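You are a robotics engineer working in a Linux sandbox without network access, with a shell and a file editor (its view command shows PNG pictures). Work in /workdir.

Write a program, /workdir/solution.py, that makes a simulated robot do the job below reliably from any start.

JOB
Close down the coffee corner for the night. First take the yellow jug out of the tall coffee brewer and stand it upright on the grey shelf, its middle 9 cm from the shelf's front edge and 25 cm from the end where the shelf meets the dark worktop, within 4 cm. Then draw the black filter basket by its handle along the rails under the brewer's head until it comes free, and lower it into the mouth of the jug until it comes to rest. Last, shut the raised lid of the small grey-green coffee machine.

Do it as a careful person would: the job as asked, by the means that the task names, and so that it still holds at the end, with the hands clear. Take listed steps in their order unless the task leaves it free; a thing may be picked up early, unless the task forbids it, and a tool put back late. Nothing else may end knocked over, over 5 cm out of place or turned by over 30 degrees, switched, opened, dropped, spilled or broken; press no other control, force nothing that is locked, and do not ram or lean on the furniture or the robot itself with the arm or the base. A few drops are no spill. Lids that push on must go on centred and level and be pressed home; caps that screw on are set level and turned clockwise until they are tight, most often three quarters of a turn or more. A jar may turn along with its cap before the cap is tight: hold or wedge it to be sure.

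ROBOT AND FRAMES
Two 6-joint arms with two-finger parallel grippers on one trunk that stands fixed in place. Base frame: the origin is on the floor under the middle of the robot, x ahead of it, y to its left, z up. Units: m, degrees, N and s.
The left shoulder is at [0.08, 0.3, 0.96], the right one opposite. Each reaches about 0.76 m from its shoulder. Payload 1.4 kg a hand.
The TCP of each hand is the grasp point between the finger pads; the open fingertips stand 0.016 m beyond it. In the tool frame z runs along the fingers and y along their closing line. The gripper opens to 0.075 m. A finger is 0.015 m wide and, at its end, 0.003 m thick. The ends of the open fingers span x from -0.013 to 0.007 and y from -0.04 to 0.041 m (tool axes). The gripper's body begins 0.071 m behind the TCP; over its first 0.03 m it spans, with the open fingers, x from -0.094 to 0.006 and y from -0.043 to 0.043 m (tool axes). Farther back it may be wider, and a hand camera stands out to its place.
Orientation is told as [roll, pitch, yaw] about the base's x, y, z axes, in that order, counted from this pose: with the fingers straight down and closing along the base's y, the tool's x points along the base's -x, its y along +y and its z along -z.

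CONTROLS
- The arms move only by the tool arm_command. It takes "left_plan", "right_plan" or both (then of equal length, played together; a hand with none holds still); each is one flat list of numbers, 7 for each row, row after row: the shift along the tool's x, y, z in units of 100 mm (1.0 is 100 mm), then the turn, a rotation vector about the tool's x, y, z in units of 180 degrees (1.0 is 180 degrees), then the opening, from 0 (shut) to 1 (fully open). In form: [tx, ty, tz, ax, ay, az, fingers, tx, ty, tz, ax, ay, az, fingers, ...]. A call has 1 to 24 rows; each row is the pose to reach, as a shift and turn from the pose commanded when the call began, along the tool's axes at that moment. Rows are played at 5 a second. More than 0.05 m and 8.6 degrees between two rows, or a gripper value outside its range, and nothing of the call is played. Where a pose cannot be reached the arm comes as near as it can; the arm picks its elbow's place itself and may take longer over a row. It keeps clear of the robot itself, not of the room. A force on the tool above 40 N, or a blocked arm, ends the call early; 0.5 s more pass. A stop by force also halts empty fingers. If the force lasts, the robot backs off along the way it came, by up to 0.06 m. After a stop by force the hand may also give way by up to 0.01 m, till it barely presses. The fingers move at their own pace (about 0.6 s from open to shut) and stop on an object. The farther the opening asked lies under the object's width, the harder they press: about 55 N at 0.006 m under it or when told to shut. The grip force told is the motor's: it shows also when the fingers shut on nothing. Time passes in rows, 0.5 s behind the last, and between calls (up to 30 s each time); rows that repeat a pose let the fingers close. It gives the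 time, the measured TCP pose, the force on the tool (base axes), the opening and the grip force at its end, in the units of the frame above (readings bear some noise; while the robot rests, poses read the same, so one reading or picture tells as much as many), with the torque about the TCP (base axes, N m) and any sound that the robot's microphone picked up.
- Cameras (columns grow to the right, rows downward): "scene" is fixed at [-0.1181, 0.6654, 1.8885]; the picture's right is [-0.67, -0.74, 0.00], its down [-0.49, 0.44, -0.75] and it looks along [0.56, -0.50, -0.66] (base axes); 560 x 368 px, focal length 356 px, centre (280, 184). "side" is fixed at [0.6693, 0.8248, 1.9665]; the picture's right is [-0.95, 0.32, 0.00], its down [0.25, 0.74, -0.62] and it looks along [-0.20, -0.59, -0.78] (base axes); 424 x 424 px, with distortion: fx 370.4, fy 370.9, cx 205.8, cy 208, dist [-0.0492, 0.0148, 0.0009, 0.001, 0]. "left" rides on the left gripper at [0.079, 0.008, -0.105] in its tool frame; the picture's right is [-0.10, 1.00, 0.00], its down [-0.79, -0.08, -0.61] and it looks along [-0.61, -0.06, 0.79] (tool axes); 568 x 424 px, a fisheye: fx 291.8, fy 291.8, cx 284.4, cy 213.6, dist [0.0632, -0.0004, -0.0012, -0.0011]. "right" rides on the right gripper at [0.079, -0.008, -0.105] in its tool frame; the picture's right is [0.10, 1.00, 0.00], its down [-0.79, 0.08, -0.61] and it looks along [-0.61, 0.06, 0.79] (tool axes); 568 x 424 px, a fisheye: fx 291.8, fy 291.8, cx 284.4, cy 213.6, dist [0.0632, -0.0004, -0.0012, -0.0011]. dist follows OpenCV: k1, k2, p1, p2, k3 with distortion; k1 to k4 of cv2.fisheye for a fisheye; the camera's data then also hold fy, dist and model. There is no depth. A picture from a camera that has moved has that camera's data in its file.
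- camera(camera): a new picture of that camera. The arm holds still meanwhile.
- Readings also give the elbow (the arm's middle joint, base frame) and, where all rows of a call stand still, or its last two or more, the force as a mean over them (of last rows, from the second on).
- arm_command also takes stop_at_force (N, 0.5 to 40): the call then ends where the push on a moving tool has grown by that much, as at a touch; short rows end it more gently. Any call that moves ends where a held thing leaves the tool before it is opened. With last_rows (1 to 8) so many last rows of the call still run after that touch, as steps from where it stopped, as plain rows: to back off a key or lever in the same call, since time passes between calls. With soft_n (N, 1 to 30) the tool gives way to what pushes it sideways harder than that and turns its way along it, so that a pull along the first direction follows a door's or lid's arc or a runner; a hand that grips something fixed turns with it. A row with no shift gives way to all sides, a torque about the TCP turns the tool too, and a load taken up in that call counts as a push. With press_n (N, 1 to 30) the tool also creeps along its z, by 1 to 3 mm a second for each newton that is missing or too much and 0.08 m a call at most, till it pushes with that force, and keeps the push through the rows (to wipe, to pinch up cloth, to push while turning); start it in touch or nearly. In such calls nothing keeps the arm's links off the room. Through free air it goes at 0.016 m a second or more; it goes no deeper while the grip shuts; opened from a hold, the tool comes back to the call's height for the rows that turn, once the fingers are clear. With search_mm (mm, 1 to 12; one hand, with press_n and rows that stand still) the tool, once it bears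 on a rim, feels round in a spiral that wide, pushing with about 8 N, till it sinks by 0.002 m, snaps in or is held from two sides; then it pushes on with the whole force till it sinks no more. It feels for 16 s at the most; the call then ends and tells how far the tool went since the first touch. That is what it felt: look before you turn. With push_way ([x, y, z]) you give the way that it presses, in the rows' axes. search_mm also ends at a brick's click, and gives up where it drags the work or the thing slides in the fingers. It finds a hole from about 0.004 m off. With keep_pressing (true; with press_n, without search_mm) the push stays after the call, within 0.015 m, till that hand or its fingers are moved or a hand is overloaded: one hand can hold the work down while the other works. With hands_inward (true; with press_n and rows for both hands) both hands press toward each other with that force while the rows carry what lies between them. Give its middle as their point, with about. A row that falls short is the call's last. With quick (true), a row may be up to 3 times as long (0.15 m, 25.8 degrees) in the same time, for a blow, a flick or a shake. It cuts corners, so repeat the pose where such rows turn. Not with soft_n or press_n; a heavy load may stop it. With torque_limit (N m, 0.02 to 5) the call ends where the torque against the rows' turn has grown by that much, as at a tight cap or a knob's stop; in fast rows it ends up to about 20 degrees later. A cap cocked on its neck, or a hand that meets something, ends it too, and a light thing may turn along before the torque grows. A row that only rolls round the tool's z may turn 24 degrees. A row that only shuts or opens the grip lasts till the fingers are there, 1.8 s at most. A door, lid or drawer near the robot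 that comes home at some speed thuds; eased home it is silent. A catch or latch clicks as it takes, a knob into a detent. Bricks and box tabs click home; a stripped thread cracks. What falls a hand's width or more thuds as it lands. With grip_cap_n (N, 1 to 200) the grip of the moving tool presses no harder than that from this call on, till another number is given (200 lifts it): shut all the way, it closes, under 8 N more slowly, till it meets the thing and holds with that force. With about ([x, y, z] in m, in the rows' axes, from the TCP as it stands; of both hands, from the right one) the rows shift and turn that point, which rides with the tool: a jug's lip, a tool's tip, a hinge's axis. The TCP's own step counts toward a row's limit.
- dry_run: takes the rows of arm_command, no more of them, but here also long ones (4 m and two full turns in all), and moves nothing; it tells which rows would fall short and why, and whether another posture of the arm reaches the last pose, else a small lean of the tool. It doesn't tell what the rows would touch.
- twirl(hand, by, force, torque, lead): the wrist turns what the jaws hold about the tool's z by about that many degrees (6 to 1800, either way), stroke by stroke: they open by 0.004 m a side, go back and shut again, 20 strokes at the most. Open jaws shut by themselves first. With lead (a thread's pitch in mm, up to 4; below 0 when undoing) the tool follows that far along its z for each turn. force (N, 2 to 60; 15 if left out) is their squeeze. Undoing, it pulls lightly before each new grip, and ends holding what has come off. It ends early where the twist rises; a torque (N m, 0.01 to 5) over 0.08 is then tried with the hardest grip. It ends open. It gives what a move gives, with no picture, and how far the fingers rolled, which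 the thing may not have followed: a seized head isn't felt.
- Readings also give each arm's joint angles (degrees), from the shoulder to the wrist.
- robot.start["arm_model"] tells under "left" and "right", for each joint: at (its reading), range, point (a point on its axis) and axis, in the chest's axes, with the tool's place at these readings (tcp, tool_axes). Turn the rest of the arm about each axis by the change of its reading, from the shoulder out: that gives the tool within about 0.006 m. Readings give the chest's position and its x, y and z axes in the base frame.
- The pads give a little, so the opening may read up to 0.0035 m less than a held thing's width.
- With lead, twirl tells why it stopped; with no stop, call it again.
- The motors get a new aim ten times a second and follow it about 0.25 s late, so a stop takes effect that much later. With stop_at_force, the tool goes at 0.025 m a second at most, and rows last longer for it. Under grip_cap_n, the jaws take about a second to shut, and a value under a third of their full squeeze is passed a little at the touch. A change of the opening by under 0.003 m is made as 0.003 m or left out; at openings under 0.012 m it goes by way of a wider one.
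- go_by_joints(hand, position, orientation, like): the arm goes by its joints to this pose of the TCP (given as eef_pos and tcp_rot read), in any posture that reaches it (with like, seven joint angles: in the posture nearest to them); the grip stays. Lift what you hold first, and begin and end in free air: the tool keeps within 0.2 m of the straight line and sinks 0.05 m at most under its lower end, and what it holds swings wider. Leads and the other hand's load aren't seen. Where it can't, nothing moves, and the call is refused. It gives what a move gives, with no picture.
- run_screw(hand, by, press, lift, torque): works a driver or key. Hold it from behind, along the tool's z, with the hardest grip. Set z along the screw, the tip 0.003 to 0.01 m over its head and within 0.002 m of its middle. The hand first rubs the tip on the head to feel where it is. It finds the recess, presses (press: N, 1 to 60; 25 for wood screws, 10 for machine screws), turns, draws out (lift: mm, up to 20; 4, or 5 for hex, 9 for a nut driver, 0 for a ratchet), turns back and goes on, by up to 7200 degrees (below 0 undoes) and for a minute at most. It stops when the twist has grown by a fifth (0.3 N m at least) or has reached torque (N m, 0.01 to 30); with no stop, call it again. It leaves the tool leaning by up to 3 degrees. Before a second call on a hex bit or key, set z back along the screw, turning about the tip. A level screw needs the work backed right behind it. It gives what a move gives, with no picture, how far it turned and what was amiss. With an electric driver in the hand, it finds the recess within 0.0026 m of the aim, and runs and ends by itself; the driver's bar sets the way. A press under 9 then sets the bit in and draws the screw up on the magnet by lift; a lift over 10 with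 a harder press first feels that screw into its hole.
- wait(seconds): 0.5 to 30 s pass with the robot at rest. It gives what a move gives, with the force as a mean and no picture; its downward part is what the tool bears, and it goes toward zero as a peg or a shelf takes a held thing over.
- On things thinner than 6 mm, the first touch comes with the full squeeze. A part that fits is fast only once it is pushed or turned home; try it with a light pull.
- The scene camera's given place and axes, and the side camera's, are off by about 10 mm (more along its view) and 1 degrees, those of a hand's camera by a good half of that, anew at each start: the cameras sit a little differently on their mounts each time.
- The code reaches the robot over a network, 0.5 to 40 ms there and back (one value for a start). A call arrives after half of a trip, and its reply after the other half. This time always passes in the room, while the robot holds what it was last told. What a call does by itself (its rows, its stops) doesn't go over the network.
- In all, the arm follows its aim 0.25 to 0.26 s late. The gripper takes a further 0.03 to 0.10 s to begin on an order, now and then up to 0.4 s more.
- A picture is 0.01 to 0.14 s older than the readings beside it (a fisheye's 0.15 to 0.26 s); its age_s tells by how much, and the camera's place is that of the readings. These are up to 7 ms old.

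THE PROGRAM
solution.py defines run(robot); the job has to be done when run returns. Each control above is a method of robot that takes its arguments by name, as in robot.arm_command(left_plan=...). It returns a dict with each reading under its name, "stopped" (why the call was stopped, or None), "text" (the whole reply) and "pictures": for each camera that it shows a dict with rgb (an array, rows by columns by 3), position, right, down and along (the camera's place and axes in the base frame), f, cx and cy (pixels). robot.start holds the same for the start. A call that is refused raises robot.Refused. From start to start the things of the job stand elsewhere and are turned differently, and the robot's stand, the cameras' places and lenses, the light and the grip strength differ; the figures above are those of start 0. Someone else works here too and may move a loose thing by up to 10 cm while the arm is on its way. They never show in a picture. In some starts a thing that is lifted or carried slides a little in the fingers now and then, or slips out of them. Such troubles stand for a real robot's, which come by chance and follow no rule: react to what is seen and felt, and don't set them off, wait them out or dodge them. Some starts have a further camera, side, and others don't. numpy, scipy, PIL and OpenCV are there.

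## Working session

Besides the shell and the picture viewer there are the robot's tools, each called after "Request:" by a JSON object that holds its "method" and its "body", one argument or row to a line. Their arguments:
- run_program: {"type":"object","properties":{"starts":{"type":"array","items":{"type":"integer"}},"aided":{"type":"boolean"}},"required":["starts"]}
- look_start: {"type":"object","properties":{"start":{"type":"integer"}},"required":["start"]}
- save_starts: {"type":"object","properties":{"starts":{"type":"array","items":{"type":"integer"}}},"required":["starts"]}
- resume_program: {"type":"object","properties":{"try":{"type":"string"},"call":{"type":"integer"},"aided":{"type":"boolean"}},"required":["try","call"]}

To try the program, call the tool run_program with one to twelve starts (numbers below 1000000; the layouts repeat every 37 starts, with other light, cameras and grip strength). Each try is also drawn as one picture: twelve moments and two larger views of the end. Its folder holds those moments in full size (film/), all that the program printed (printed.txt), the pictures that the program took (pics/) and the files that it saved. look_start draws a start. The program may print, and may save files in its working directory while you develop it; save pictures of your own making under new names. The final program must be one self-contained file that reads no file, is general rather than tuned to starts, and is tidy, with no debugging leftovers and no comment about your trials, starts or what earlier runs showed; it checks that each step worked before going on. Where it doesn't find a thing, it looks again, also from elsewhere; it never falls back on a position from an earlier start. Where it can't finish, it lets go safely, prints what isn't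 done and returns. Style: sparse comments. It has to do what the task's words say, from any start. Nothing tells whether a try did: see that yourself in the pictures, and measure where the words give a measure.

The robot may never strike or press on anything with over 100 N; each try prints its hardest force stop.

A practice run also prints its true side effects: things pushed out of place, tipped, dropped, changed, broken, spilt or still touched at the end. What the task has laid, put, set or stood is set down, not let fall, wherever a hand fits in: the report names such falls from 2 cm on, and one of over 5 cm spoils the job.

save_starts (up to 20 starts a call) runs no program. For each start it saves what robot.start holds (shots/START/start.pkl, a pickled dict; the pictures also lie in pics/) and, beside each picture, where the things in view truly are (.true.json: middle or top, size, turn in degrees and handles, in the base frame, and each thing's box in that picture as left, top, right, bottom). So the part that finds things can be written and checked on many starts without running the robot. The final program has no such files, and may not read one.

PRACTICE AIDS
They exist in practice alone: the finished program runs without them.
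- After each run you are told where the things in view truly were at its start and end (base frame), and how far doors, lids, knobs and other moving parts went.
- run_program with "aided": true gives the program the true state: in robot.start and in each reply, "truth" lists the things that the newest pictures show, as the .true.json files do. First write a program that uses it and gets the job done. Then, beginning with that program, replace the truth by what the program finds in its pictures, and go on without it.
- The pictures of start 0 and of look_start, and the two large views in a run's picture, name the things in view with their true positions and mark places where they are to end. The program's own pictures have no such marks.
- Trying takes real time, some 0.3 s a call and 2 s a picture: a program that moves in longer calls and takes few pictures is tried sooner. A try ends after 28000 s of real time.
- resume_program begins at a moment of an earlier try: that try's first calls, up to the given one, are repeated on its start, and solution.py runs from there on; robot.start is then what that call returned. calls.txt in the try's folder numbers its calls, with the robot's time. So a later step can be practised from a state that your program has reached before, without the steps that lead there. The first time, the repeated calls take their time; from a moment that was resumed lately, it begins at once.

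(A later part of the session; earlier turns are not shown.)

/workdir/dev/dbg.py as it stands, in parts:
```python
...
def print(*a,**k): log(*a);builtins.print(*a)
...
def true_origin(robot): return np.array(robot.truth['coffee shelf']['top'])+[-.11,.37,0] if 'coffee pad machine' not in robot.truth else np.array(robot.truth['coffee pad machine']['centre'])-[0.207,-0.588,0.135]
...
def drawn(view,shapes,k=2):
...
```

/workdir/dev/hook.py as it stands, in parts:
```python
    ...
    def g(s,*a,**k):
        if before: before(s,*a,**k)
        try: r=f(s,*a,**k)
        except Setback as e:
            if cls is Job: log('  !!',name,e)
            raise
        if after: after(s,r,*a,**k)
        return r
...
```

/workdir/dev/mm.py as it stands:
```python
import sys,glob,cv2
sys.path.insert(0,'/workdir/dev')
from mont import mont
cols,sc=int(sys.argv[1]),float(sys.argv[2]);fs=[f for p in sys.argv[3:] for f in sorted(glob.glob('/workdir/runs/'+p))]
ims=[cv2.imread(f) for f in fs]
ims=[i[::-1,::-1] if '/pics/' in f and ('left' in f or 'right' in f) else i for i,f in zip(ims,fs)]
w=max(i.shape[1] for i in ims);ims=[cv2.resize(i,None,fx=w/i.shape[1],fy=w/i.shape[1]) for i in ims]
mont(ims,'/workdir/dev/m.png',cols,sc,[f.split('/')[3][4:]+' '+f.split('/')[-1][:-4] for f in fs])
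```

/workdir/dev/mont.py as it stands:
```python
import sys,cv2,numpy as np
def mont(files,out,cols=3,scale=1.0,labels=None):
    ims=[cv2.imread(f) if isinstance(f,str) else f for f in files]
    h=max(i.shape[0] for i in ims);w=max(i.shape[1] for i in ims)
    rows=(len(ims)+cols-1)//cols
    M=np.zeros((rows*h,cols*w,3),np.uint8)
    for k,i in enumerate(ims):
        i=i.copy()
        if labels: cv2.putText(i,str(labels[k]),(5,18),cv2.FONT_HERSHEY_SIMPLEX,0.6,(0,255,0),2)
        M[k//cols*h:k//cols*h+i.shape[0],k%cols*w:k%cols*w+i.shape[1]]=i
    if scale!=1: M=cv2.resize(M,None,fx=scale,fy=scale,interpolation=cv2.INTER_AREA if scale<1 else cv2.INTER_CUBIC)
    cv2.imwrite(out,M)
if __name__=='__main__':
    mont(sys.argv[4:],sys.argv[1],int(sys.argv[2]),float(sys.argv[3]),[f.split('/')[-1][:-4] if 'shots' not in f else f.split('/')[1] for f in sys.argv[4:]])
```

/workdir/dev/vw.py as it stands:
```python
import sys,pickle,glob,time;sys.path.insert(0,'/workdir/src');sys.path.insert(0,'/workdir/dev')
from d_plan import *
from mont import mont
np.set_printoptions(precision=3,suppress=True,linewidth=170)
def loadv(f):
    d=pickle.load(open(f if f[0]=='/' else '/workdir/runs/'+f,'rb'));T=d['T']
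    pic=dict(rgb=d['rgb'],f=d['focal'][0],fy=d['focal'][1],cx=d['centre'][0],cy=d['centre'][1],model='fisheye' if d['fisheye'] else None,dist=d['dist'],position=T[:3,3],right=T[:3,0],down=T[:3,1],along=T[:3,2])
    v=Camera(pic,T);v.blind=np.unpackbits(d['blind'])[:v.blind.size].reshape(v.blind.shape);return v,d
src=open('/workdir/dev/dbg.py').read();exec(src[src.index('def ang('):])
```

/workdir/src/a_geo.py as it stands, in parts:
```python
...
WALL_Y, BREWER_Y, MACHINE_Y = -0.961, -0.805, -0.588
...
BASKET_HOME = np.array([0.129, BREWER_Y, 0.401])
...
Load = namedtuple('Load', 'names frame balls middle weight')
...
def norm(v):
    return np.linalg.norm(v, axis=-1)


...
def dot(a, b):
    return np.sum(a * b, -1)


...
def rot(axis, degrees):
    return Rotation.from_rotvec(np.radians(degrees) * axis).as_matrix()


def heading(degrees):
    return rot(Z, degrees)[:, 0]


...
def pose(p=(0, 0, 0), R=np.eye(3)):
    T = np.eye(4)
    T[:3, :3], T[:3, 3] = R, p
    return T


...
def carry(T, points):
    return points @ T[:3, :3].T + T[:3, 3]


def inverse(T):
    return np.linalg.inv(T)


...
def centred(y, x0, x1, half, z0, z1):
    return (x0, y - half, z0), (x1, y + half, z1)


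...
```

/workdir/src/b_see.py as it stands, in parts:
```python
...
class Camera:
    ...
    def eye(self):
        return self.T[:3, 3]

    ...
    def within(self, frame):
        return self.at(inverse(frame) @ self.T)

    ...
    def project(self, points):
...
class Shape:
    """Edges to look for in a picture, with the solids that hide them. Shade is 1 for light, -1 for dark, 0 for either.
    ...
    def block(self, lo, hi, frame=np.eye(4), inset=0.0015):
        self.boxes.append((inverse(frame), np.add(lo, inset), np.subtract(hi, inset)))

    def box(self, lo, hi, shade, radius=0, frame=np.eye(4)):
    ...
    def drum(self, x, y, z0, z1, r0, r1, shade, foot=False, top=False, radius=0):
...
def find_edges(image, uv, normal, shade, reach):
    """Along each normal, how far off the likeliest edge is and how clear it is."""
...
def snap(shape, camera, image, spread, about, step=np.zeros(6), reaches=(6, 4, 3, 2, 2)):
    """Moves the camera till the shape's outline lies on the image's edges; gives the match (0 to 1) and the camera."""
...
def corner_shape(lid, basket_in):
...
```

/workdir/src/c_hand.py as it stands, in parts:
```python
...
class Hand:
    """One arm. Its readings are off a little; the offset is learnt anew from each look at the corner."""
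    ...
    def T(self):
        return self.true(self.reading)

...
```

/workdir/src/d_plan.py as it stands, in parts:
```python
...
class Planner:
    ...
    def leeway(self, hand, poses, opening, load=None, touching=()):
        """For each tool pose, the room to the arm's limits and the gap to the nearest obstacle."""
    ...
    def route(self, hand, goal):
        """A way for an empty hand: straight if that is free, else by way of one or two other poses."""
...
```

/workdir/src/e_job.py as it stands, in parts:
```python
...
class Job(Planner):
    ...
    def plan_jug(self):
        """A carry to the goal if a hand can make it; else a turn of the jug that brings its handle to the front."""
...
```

View /workdir/runs/016_start26/film.png

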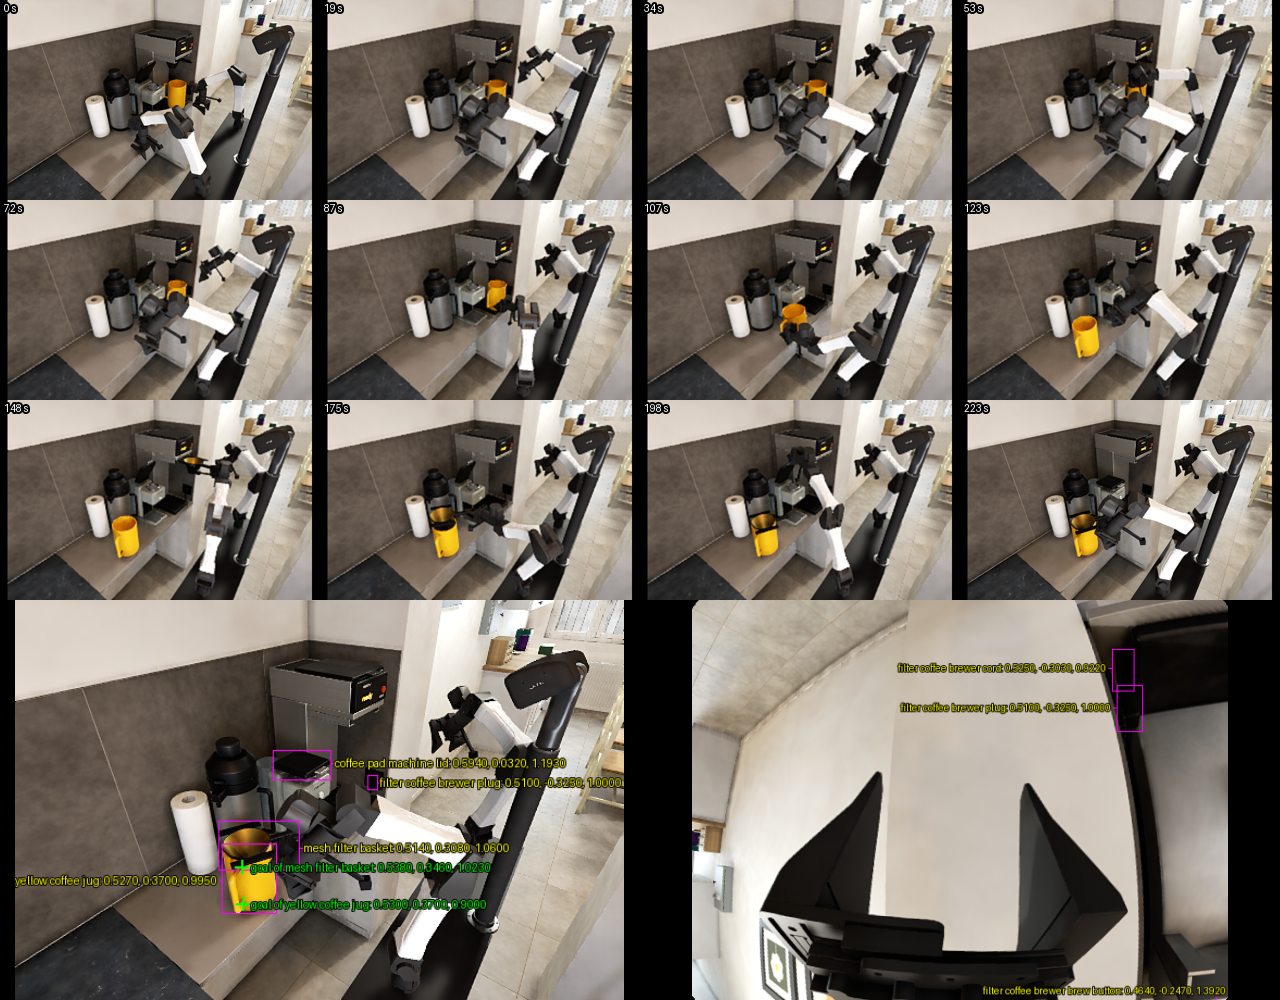

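```bash
cd /workdir; sed -n '/move_basket/,/shut_lid/p' runs/016_start26/log.txt | cut -c1-200; for s in 12 10; do echo; sed -n '/draw_basket/,/shut_lid/p' runs/016_start$s/log.txt | grep -v "align\|trim" | cut -c1-200; done
```

```text
-- move_basket t 125.9
PLAN left handle az,dip [-60.   0.] roll 1.0 G [-0.126  0.     0.   ] -> yaw 57
72 err [1.2 3.6 2.9] 0.9 left p [-0.023 -0.754  0.404] az,dip [-59.4  -0.4] lag [1.2 3.6 2.9] F [-1.6, 5.0, -3.3] open 0.0479 0.0
73 align left 0.54 shift [ -8.7  -0.4 -12.2] turn [ 3.6 -1.7  0.8]
73   fit basket 0.61 [ 0.129 -0.805  0.4  ] yaw 0.0 tilt 0.0 toward -131 | was [ 0.129 -0.805  0.401] | truth [ 0.129 -0.805  0.401] yaw 0.0 tilt 0
-- draw_basket t 132.2
-- grasp t 132.2
74 err [ 3.3 -4.4 -8.8] 1.2 left p [-0.021 -0.762  0.392] az,dip [-59.8   1.1] lag [ 3.3 -4.4 -8.8] F [0.5, -0.5, -2.8] open 0.0479 0.0
75 trim left p [-0.025 -0.756  0.403] az,dip [-59.9  -0.3] lag [ 2.7 -3.5 -6.6] F [2.0, -3.1, 2.8] open 0.0479 0.1
76 trim left p [-0.025 -0.757  0.403] az,dip [-60.3  -0.2] lag [ 1.8 -3.1 -4.9] F [1.4, -2.2, 1.2] open 0.0479 0.0
77 err [0.5 3.  3.4] 0.6 left p [ 0.003 -0.802  0.404] az,dip [-60.1  -0.6] lag [0.5 3.  3.4] F [-4.1, 5.8, -4.4] open 0.0479 0.1
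78 trim left p [ 0.002 -0.805  0.402] az,dip [-60.2  -0.3] lag [-0.7  2.8  4.7] F [-3.3, 4.6, -5.1] open 0.0479 0.0
79 grip 0.000 left p [ 0.003 -0.805  0.401] az,dip [-59.7   0. ] lag [0.  3.2 3.1] F [-1.0, 3.8, 0.6] open 0.0177 54.5
80 err [ 1.4 -2.8 -4. ] 1.3 left p [-0.144 -0.808  0.397] az,dip [-60.   1.] lag [  3.6  -9.4 -22.4] F [2.4, -4.4, 1.2] open 0.0177 55.2
81   fit basket 0.81 [-0.021 -0.803  0.401] yaw 1.5 tilt 2.1 toward -111 | was [-0.018 -0.809  0.397] | truth [-0.02  -0.81   0.397] yaw 0.0 tilt 2
82 err [-0.9 -4.  -7.2] 2.1 left p [-0.143 -0.81   0.392] az,dip [-61.6   1.5] lag [  1.5 -10.6 -25.9] F [1.5, -5.0, 1.1] open 0.0177 55.3
83 trim left p [-0.142 -0.807  0.397] az,dip [-61.5   0.3] lag [  1.7 -11.2 -28.3] F [0.5, -3.6, 0.9] open 0.0177 55.0
84 err [ 0.7 -3.8 -8. ] 2.3 left p [-0.141 -0.81   0.351] az,dip [-61.6   1.9] lag [  2.8  -9.3 -27. ] F [1.9, -4.6, 0.7] open 0.0177 54.2
86 err [-1.8 -2.2 -9.5] 2.0 left p [-0.025 -0.325  0.293] az,dip [-38.1   1. ] lag [  1.6  -1.2 -24.3] F [-1.8, -1.9, -0.2] open 0.0177 55.6
-- lower_basket t 160.3
87 err [ -2.3  -9.2 -11.3] 4.1 left p [ 0.02  -0.386  0.292] az,dip [-7.8  2.4] lag [  0.7 -10.5 -26.4] F [-4.8, 0.4, -0.5] open 0.0177 54.1
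-- watch_jug t 163.1
88 err [-0.9 -0.9 -2.5] 0.7 right p [-0.145 -0.792  0.248] az,dip [30.4 50.5] lag [-0.9 -0.9 -2.5] F [-0.8, -1.7, -2.7] open 0.075 0.0
89 align right 0.67 shift [-12.1  -2.3 -10.6] turn [-2.2  3.1  1.3]
89   fit jug 0.8 [ 0.087 -0.275  0.   ] yaw -0.0 tilt 0.0 toward -159 | was [ 0.081 -0.276  0.   ] | truth [ 0.088 -0.272  0.   ] yaw 114.0 tilt 0
90 err [-0.6  3.1 -1.5] 0.9 right p [-0.155 -1.07   0.249] az,dip [-34.1  50.3] lag [-0.6  3.1 -1.5] F [-0.7, 1.9, -2.3] open 0.075 0.1
91 align left 0.61 shift [-11.5   7.2  -7.7] turn [3.1 1.  2.3]
91   fit basket 0.86 [ 0.088 -0.274  0.293] yaw 55.6 tilt 4.8 toward 1 | was [ 0.087 -0.277  0.293] | truth [ 0.096 -0.274  0.294] yaw 51.0 tilt 5
92 err [-1.1  1.5 -0.2] 1.1 left p [ 0.02  -0.378  0.282] az,dip [-5.   1.4] lag [  1.5   0.7 -15.5] F [-0.7, 0.6, 1.1] open 0.0177 55.1
93 err [-1.   1.2  0.3] 1.0 left p [ 0.02  -0.378  0.243] az,dip [-5.   1.3] lag [  0.6   0.7 -14.8] F [-1.4, -0.4, 1.1] open 0.0177 55.7
94   fit basket 0 [ 0.088 -0.272  0.245] yaw 56.8 tilt 1.0 toward -16 | was [ 0.088 -0.272  0.245] | truth [ 0.104 -0.279  0.244] yaw 50.0 tilt 2
94   fit jug 0.78 [ 0.087 -0.269 -0.003] yaw 112.5 tilt 0.5 toward 67 | was [ 0.089 -0.274  0.   ] | truth [ 0.088 -0.272  0.   ] yaw 114.0 tilt 0
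95 err [-0.6 -0.1 -0.2] 1.0 left p [ 0.019 -0.373  0.227] az,dip [-5.1  1.3] lag [  0.6  -0.5 -15.4] F [-0.1, -0.4, -0.3] open 0.0177 55.4
-- set_down t 175.1
96 err [-0.3  1.3  8.1] 1.2 left p [ 0.019 -0.372  0.195] az,dip [-4.5 -0.4] lag [-0.   1.2 -6.6] F [-1.4, -0.2, 1.5] open 0.0177 55.0
97 err [-0.2  1.4  7.6] 1.3 left p [ 0.019 -0.372  0.195] az,dip [-4.6 -0.8] lag [-0.2  1.4  7.6] F [-1.0, -0.7, 3.2] open 0.0177 55.3
-- let_go t 179.2
98 grip 0.048 left p [ 0.019 -0.373  0.194] az,dip [-4.7 -0.7] lag [0.  0.2 6.3] F [-0.3, -1.2, 2.1] open 0.0477 0.1
99 err [ 1.4 -0.4  3.4] 0.7 left p [-0.034 -0.369  0.196] az,dip [-4.9 -1.3] lag [ 1.4 -0.4  3.4] F [3.1, 0.2, 0.3] open 0.0477 0.0
100 err [ 0.5 -0.3 -1.1] 0.6 left p [-0.097 -0.319  0.267] az,dip [20.3 41.6] lag [ 0.5 -0.3 -1.1] F [-1.8, 1.1, -3.7] open 0.0747 0.0
101 align left 0.6 shift [-16.4   2.4  -4.8] turn [ 2.4  1.5 -1.4]
101   fit jug 0.78 [ 0.097 -0.275  0.   ] yaw -0.0 tilt 0.0 toward 105 | was [ 0.082 -0.276  0.   ] | truth [ 0.098 -0.274  0.   ] yaw 114.0 tilt 0
102 err [-0.6  0.9 -1.6] 0.5 left p [-0.099 -0.181  0.238] az,dip [-19.4  35.1] lag [-0.6  0.9 -1.6] F [-0.4, -2.1, -3.4] open 0.0747 0.1
103 align left 0.59 shift [-15.5   1.2  -7. ] turn [ 0.4  0.6 -0.8]
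103   fit jug 0.66 [ 0.098 -0.277 -0.   ] yaw 0.0 tilt 0.0 toward 2 | was [ 0.106 -0.282  0.   ] | truth [ 0.098 -0.274  0.   ] yaw 114.0 tilt 0
SURVEY [ 0.098 -0.276] 114 truth [ 0.098 -0.274  0.   ] yaw 114.0 tilt 0
-- shut_lid t 189.9

-- draw_basket t 76.6
-- grasp t 76.6
43 err [-0.6  0.8  1.9] 0.7 right p [-0.055 -0.804  0.406] az,dip [-0.2  4.4] lag [-0.6  0.8  1.9] F [1.1, 0.0, 3.2] open 0.047 0.0
45 err [-1.7  0.7 -5.1] 1.0 right p [-0.001 -0.804  0.394] az,dip [0.1 6. ] lag [-1.7  0.7 -5.1] F [-2.7, -0.7, -3.7] open 0.047 0.0
48 grip 0.000 right p [ 0.002 -0.805  0.401] az,dip [-0.   4.5] lag [ 0.9  1.  -0.8] F [-0.2, -0.1, -0.5] open 0.0216 56.2
49 err [-2.9  1.9 -3.6] 1.1 right p [-0.142 -0.803  0.398] az,dip [-0.   5.5] lag [  0.8   0.6 -15. ] F [1.3, 1.1, -0.9] open 0.0216 56.0
50   fit basket 0.67 [-0.021 -0.803  0.397] yaw -0.1 tilt 0.3 toward -123 | was [-0.022 -0.803  0.395] | truth [-0.015 -0.799  0.396] yaw 0.0 tilt 0
51 err [-3.9  1.2 -4.3] 1.1 right p [-0.144 -0.804  0.398] az,dip [0.1 6.7] lag [ -0.4  -0.2 -15.5] F [0.7, 1.8, -4.6] open 0.0216 55.8
53 err [-4.5  1.8 -3.8] 1.8 right p [-0.144 -0.804  0.358] az,dip [-0.1  7.5] lag [ -1.5   0.6 -15.6] F [-0.5, -1.8, 0.6] open 0.0216 55.8
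55 err [-4.1 -5.2  2.1] 1.1 right p [ 0.001 -0.312  0.308] az,dip [30.   6.6] lag [ -2.3  -1.2 -18.7] F [-4.3, -6.0, 0.6] open 0.0216 55.9
-- lower_basket t 105.3
56 err [-4.  -5.2  2.1] 1.0 right p [ 0.001 -0.312  0.308] az,dip [29.9  6.5] lag [ -2.2  -1.2 -18.7] F [-3.5, -6.2, 0.2] open 0.0216 56.3
-- watch_jug t 106.4
57 err [-0.1 -0.1  1.1] 0.7 left p [-0.133 -0.105  0.251] az,dip [15.9 49.4] lag [-0.1 -0.1  1.1] F [-0.3, 0.0, 0.2] open 0.075 0.0
58   fit jug 0.76 [ 0.11  -0.247 -0.001] yaw -0.0 tilt 0.0 toward 19 | was [ 0.113 -0.248  0.   ] | truth [ 0.11  -0.245  0.   ] yaw -156.0 tilt 0
59 err [-0.8 -0.7 -1.4] 0.1 left p [-0.133 -0.105  0.249] az,dip [16.3 50. ] lag [-0.8 -0.7 -1.4] F [-1.0, -1.3, -3.3] open 0.075 0.0
60   fit basket 0.81 [ 0.106 -0.252  0.298] yaw 30.4 tilt 2.6 toward 39 | was [ 0.107 -0.252  0.298] | truth [ 0.112 -0.248  0.299] yaw 30.0 tilt 3
61 err [  1.3   1.7 -14. ] 2.9 right p [ 0.007 -0.306  0.272] az,dip [30.2  8.2] lag [  2.9   5.1 -34.9] F [3.9, 6.3, 1.6] open 0.0216 55.9
63 err [-0.3 -1.3 -6.4] 2.0 right p [ 0.005 -0.309  0.24 ] az,dip [29.8  7.2] lag [  0.6   0.9 -27.6] F [2.9, 4.3, 0.7] open 0.0216 56.0
64   fit basket 0.72 [ 0.109 -0.248  0.235] yaw 29.8 tilt 2.1 toward 57 | was [ 0.109 -0.248  0.235] | truth [ 0.117 -0.246  0.235] yaw 29.0 tilt 2
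64   fit jug 0.84 [ 0.108 -0.242  0.001] yaw -156.0 tilt 0.3 toward -39 | was [ 0.109 -0.246  0.   ] | truth [ 0.11  -0.245  0.   ] yaw -156.0 tilt 0
65 err [-0.3 -3.3 -2.5] 1.8 right p [ 0.004 -0.307  0.228] az,dip [29.8  7. ] lag [  0.3  -1.4 -23.8] F [2.6, 3.8, 0.4] open 0.0216 55.6
-- set_down t 117.3
67 err [-0.8 -2.2  9.2] 0.3 right p [ 0.004 -0.306  0.2  ] az,dip [30.   5.2] lag [ -0.9  -1.5 -12. ] F [0.7, 2.7, 0.8] open 0.0216 55.5
68 err [-1.6 -1.2  7.7] 0.8 right p [ 0.003 -0.305  0.198] az,dip [30.1  4.8] lag [-1.6 -1.2  7.7] F [0.8, 0.4, 3.2] open 0.0216 56.0
-- let_go t 121.7
69 grip 0.048 right p [ 0.003 -0.305  0.198] az,dip [30.1  4.7] lag [-1.7 -1.1  7.3] F [0.1, -0.8, 2.3] open 0.0484 0.0
70 err [ 3.5  0.2 -7. ] 1.2 right p [-0.041 -0.332  0.196] az,dip [30.3  5.6] lag [ 3.5  0.2 -7. ] F [3.3, 3.6, 0.2] open 0.0484 0.0
-- park t 125.1
71 err [-0.5  0.6 -1.7] 0.3 right p [-0.17  -0.926  0.248] az,dip [-35.   49.7] lag [-0.5  0.6 -1.7] F [-0.5, 1.4, -3.2] open 0.0484 0.1
72 err [-0.1  1.  -0.6] 0.5 left p [-0.098 -0.317  0.239] az,dip [19.6 35.4] lag [-0.1  1.  -0.6] F [-0.4, 2.7, -4.5] open 0.075 0.0
73   fit jug 0.85 [ 0.111 -0.246 -0.   ] yaw 0.0 tilt 0.0 toward -58 | was [ 0.112 -0.246  0.   ] | truth [ 0.112 -0.244  0.   ] yaw -156.0 tilt 0
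74 err [-0.1  1.2 -2.6] 0.5 left p [-0.098 -0.18   0.265] az,dip [-19.4  42.1] lag [-0.1  1.2 -2.6] F [-2.4, -1.0, -4.3] open 0.075 0.0
75   fit jug 0.75 [ 0.112 -0.245 -0.   ] yaw 0.0 tilt 0.0 toward -46 | was [ 0.13  -0.252  0.   ] | truth [ 0.112 -0.244  0.   ] yaw -156.0 tilt 0
SURVEY [ 0.112 -0.245] -156 truth [ 0.112 -0.244  0.   ] yaw -156.0 tilt 0
-- shut_lid t 135.6

-- draw_basket t 81.2
-- grasp t 81.2
45 err [-0.9 -0.9 -0.1] 0.3 right p [-0.055 -0.806  0.399] az,dip [ 0.2 -0.2] lag [-0.9 -0.9 -0.1] F [-0.6, -1.8, -3.2] open 0.0476 0.1
46 err [-1.1 -1.  -3.5] 0.8 right p [-0.    -0.806  0.395] az,dip [-0.2  0.6] lag [-1.1 -1.  -3.5] F [-2.0, -0.2, -3.4] open 0.0476 0.1
49 grip 0.000 right p [ 0.002 -0.804  0.4  ] az,dip [-0.  -0.1] lag [0.3 0.4 0.7] F [0.4, -0.1, 0.2] open 0.0216 49.5
50 err [-1.4 -1.   0.1] 0.5 right p [-0.142 -0.805  0.4  ] az,dip [0.1 0.3] lag [ 1.4  1.5 -8.3] F [1.5, -1.4, 0.2] open 0.0216 50.4
51   fit basket 0.59 [-0.02  -0.805  0.402] yaw -0.2 tilt 0.4 toward 98 | was [-0.02  -0.806  0.4  ] | truth [-0.013 -0.806  0.403] yaw 0.0 tilt 1
52 err [-1.2 -0.2 -4.8] 1.3 right p [-0.142 -0.805  0.395] az,dip [0.6 1.4] lag [  1.6   2.3 -13.4] F [-0.6, 0.7, -3.6] open 0.0216 50.0
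53 err [-1.3 -2.  -4.2] 1.9 right p [-0.142 -0.807  0.355] az,dip [0.5 1.8] lag [  1.2   0.2 -13.2] F [0.6, 0.7, 0.9] open 0.0216 49.7
55 err [-5.  -5.9  6.1] 0.6 right p [ 0.003 -0.341  0.31 ] az,dip [46.9  0.9] lag [ -1.8  -0.9 -18.7] F [-2.2, -2.5, -0.3] open 0.0216 50.7
-- lower_basket t 106.8
56 err [-4.6 -4.1  4.6] 0.8 right p [ 0.009 -0.344  0.308] az,dip [50.2  1.1] lag [ -1.2   0.7 -20.4] F [1.3, 3.0, 0.2] open 0.0216 50.2
-- watch_jug t 108.0
57 err [0.7 0.5 0. ] 0.3 left p [-0.156 -0.155  0.25 ] az,dip [28.4 49.7] lag [0.7 0.5 0. ] F [-1.3, 0.6, -2.4] open 0.075 0.1
58   fit jug 0.83 [ 0.092 -0.248 -0.001] yaw 0.0 tilt 0.0 toward -40 | was [ 0.107 -0.249  0.   ] | truth [ 0.091 -0.246  0.   ] yaw -79.0 tilt 0
59 err [-0.1  0.1 -1.4] 0.1 left p [-0.157 -0.155  0.249] az,dip [28.5 49.9] lag [-0.1  0.1 -1.4] F [-1.2, -3.2, -6.4] open 0.075 0.1
60   fit basket 0.81 [ 0.085 -0.251  0.29 ] yaw 50.2 tilt 6.9 toward 60 | was [ 0.087 -0.25   0.299] | truth [ 0.088 -0.248  0.295] yaw 50.0 tilt 7
61 err [ -0.6   2.1 -13.5] 3.2 right p [ 0.014 -0.338  0.27 ] az,dip [50.2 -0.4] lag [  2.7   6.6 -39. ] F [4.5, 6.4, 0.9] open 0.0216 49.8
63 err [  0.1   1.4 -11. ] 2.3 right p [ 0.014 -0.339  0.233] az,dip [50.4 -1.3] lag [  2.6   4.7 -36.7] F [0.5, 3.0, -0.3] open 0.0216 50.0
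64   fit basket 0.86 [ 0.091 -0.246  0.229] yaw 50.1 tilt 2.3 toward 55 | was [ 0.091 -0.246  0.229] | truth [ 0.095 -0.241  0.23 ] yaw 50.0 tilt 2
64   fit jug 0.55 [ 0.093 -0.244  0.002] yaw -78.0 tilt 0.1 toward 3 | was [ 0.091 -0.247  0.   ] | truth [ 0.091 -0.246  0.   ] yaw -79.0 tilt 0
65 err [-2.  -1.6  2.4] 1.0 right p [ 0.015 -0.339  0.231] az,dip [50.4 -2.5] lag [  0.1   1.3 -23.4] F [1.7, 2.5, 0.7] open 0.0216 49.9
-- set_down t 117.8
66 err [-3.1 -1.8 12.4] 0.2 right p [ 0.013 -0.339  0.201] az,dip [50.5 -3.4] lag [ -1.8  -0.  -13.3] F [-2.3, -3.9, 1.1] open 0.0216 50.0
67 err [-1.7 -1.8  7.1] 0.1 right p [ 0.015 -0.339  0.196] az,dip [50.3 -3.5] lag [-1.7 -1.8  7.1] F [-0.6, -1.1, 2.0] open 0.0216 50.6
-- let_go t 122.5
68 grip 0.048 right p [ 0.015 -0.339  0.196] az,dip [50.3 -3.5] lag [-1.7 -1.8  7. ] F [-1.2, -0.7, 1.0] open 0.0476 0.0
69 err [ 1.7  1.1 -7.3] 1.0 right p [-0.019 -0.38   0.185] az,dip [50.5 -2.5] lag [ 1.7  1.1 -7.3] F [3.8, 4.9, -0.2] open 0.0476 0.0
-- park t 126.0
71 err [ 1.8  0.6 -0. ] 0.3 right p [-0.17  -1.029  0.25 ] az,dip [-34.8  49.7] lag [ 1.8  0.6 -0. ] F [-0.3, 1.1, -3.6] open 0.0476 0.1
72 err [ 0.4 -0.8 -1.1] 0.2 left p [-0.098 -0.319  0.267] az,dip [19.8 42.1] lag [ 0.4 -0.8 -1.1] F [-1.6, 1.7, -3.1] open 0.075 0.1
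73   fit jug 0.87 [ 0.092 -0.246  0.   ] yaw 0.0 tilt 0.0 toward -9 | was [ 0.1   -0.246  0.   ] | truth [ 0.093 -0.246  0.   ] yaw -78.0 tilt 0
74 err [ 0.4  0.9 -1.4] 0.4 left p [-0.098 -0.181  0.239] az,dip [-19.6  35.2] lag [ 0.4  0.9 -1.4] F [-1.0, -2.3, -2.8] open 0.075 0.0
75   fit jug 0.59 [ 0.091 -0.245  0.   ] yaw -0.0 tilt 0.0 toward -133 | was [ 0.058 -0.234  0.   ] | truth [ 0.093 -0.246  0.   ] yaw -78.0 tilt 0
SURVEY [ 0.092 -0.246] -78 truth [ 0.093 -0.246  0.   ] yaw -78.0 tilt 0
-- shut_lid t 137.1
```

```bash
cd /workdir; python dev/mm.py 3 0.55 '016_start26/v091_basket.jpg' '016_start26/v094_basket.jpg' '016_start26/v094_jug.jpg' '016_start12/v073_jug.jpg' '016_start12/v075_jug.jpg' '016_start10/v073_jug.jpg'; cd dev; python - <<'E'
from vw import *
for f in('016_start12/v075_jug.pkl','016_start10/v075_jug.pkl','016_start26/v103_jug.pkl'):
    v,d=loadv(f);print(d['truth']['mesh filter basket'])
E
cat > rs.py <<'E'
from vw import *
from e_job import *
def restore(path):
    hs,d,busy=pickle.load(open('/workdir/runs/'+path,'rb'));j=Job.__new__(Job);vars(j).update(d);j.hands=[]
    for v in hs:
        h=Hand.__new__(Hand);vars(h).update(v);h.load=h.load and Load(*h.load);j.hands.append(h)
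    j.busy=next((h for h in j.hands if h.name==busy),None);return j
E
ls ../runs/016_start0/state*; python - <<'E'
from rs import *
j=restore('016_start0/state012.pkl');h,g,fr=j.plan_jug();G=j.jug@g.way[0];h.grip=g.opening
print(h.opening,j.leeway(h,np.array([h.T,G]),.075),j.leeway(h,np.array([h.T,G]),.038))
print(j.route(h,G));h.opening=.038;print(len(j.route(h,G)))
E
```

```text
{'name': 'mesh filter basket', 'centre': [0.51, 0.202, 1.069], 'size': [0.176, 0.213, 0.086], 'yaw': -59.0, 'tilt': 6, 'foot_top_z': [1.014, 1.124], 'handles': [[0.454, 0.168, 1.104]]}
{'name': 'mesh filter basket', 'centre': [0.502, 0.292, 1.059], 'size': [0.176, 0.213, 0.086], 'yaw': -42.0, 'tilt': 1, 'foot_top_z': [1.015, 1.104], 'handles': [[0.457, 0.241, 1.088]]}
{'name': 'mesh filter basket', 'centre': [0.514, 0.308, 1.06], 'size': [0.176, 0.213, 0.086], 'yaw': -29.0, 'tilt': 2, 'foot_top_z': [1.012, 1.107], 'handles': [[0.481, 0.248, 1.089]]}
../runs/016_start0/state008.pkl
../runs/016_start0/state012.pkl
../runs/016_start0/state013.pkl
../runs/016_start0/state017.pkl
../runs/016_start0/state018.pkl
../runs/016_start0/state022.pkl
../runs/016_start0/state023.pkl
../runs/016_start0/state027.pkl
../runs/016_start0/state028.pkl
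../runs/016_start0/state032.pkl
../runs/016_start0/state033.pkl
../runs/016_start0/state037.pkl
0.075 (array([12.681, 47.256]), array([0.055, 0.021])) (array([12.681, 47.256]), array([0.055, 0.04 ]))
NoneTraceback (most recent call last):
  File "<stdin>", line 4, in <module>
TypeError: object of type 'NoneType' has no len()
```

View /workdir/dev/m.png

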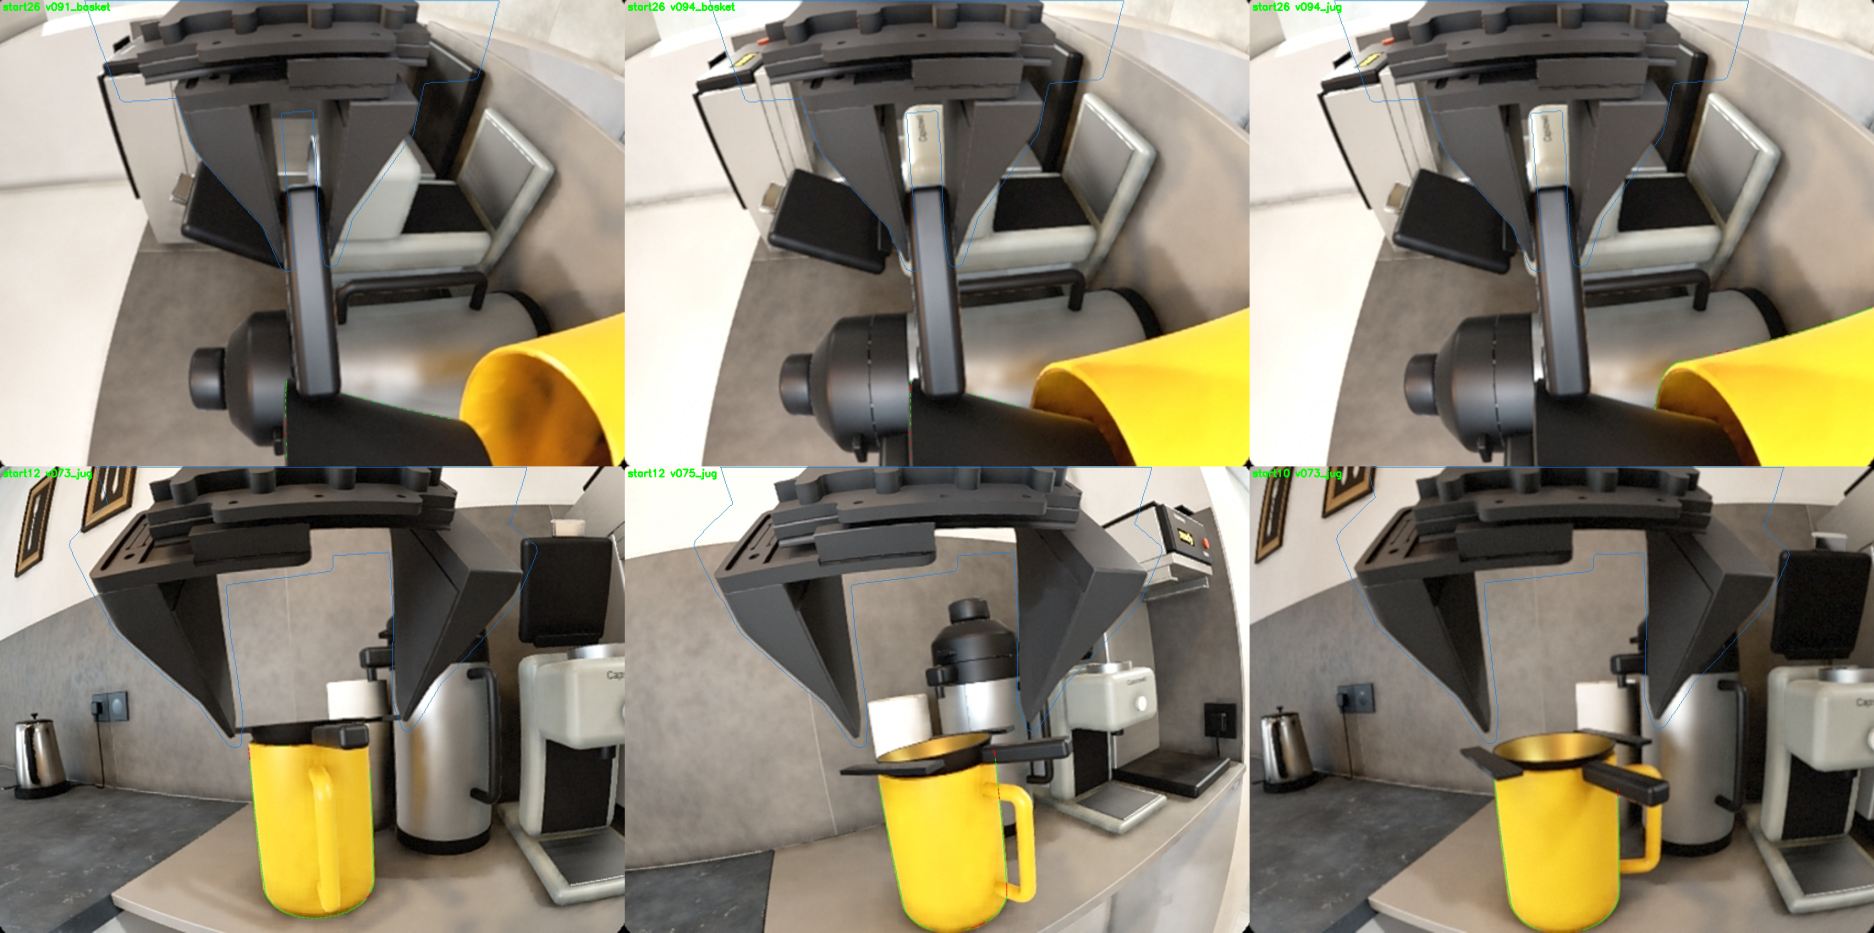

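```bash
cd /workdir/dev; cat > bk2.py <<'E'
from vw import *
from scipy.optimize import least_squares
names='x r0 r1 z0 z1 hx hr hy hz0 hz1 ex ey1 ez0 ez1'.split()
P0=np.array([.129,.0297,.0638,-.071,.011,-.151,-.066,.011,-.009,.009,.053,.084,.003,.009])
def shape(p,kind):
    x,r0,r1,z0,z1,hx,hr,hy,hz0,hz1,ex,ey1,ez0,ez1=p
    s=Shape(.004,plain=True);s.shares=lambda l:(np.arange(24)+.5)/24
    s.drum(0,0,z0,z1,r0,r1,-1,foot=True,top=True)
    s.box(*centred(0,hx,hr,hy,hz0,hz1),-1,.003)
    for y in(-1,1):
        e=centred(y*(.06+ey1)/2,-ex,ex,(ey1-.06)/2,ez0,ez1)
        s.box(*e,-1) if kind!='home' else s.block(*e)
    return s
V=[]
for f in sorted(glob.glob('/workdir/runs/01[056]_start*/v*_al_*.pkl')):
    v,d=loadv(f);b=d['truth'].get('mesh filter basket')
    if not b: continue
    o=true_origin(type('R',(),dict(truth=d['truth'])));c=np.array(b['centre'])-o
    m=snap(corner_shape(60,False),v,v.grey,np.full(6,1e-4),v.eye,reaches=(2,))[0]
    if m<.58: continue
    if norm(c-(.084,BREWER_Y,.373))<.002 and len(V)<40:
        if len(shape(P0,'home').seen(v.within(pose(BASKET_HOME)))[0])>60: V.append((v,'home',c,0,f))
    elif c[2]<.165 and b['tilt']<3: V.append((v,'jug',c,b['yaw']+90,f))
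print(len(V),[k[1] for k in V].count('jug'))
def frame(p,c,yaw): return pose(c+(p[0]-.084)*heading(yaw)+.028*Z,rot(Z,yaw))
def seen(p,k):
    v,kind,c,yaw,f=k;s=shape(p,kind)
    if kind=='jug': s.drums.append((0,0,-.3,.004,.068,.068))
    return s.seen(v.within(frame(p,c,yaw)))
p=P0.copy()
for it in range(8):
    rows,rhs=[],[]
    for k in V:
        pts,uv,n,sh=seen(p,k)
        if len(uv)<10: continue
        off,w=find_edges(k[0].grey,uv,n,sh,4 if it<3 else 2);J=np.zeros((len(uv),len(p)))
        for i in range(len(p)):
            q=p.copy();q[i]+=2e-4;u2=seen(q,k)[1];dd,ii=KDTree(u2).query(uv);J[:,i]=np.where(dd<1.2,dot(u2[ii]-uv,n)/2e-4,0)
        w=w/(1+(off/1.2)**2);rows.append(J*w[:,None]**.5);rhs.append(off*w**.5)
    A=np.concatenate(rows);b=np.concatenate(rhs);H=A.T@A+np.eye(len(p))/.002**2;p=p+np.linalg.solve(H,A.T@b)
print(dict(zip(names,np.round(p,4).tolist())));print(np.round(1000*np.sqrt(np.diag(inverse(H))),2))
ims=[]
for k in V[:40:8]+[k for k in V if k[1]=='jug']:
    v,kind,c,yaw,f=k;F=frame(p,c,yaw);u=(v.project(carry(F,np.array([-.03,0,-.02])))*4).astype(int);im=drawn(v,[(shape(p,kind),F,'grey')],4)
    u=np.array(im.shape[1::-1])-u;u=np.clip(u,(330,230),np.array(im.shape[1::-1])-(330,230));ims.append(im[u[1]-230:u[1]+230,u[0]-330:u[0]+330])
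mont(ims[:9],'/workdir/dev/m.png',3,.9)
E
python bk2.py
```

```text
6 2
{'x': 0.1264, 'r0': 0.0295, 'r1': 0.0652, 'z0': -0.071, 'z1': 0.0125, 'hx': -0.1471, 'hr': -0.064, 'hy': 0.0097, 'hz0': -0.0077, 'hz1': 0.0078, 'ex': 0.0633, 'ey1': 0.088, 'ez0': 0.0098, 'ez1': 0.0112}
[0.43 0.21 0.28 0.18 0.34 0.6  2.   0.1  0.29 0.25 1.   0.45 0.34 0.26]
```

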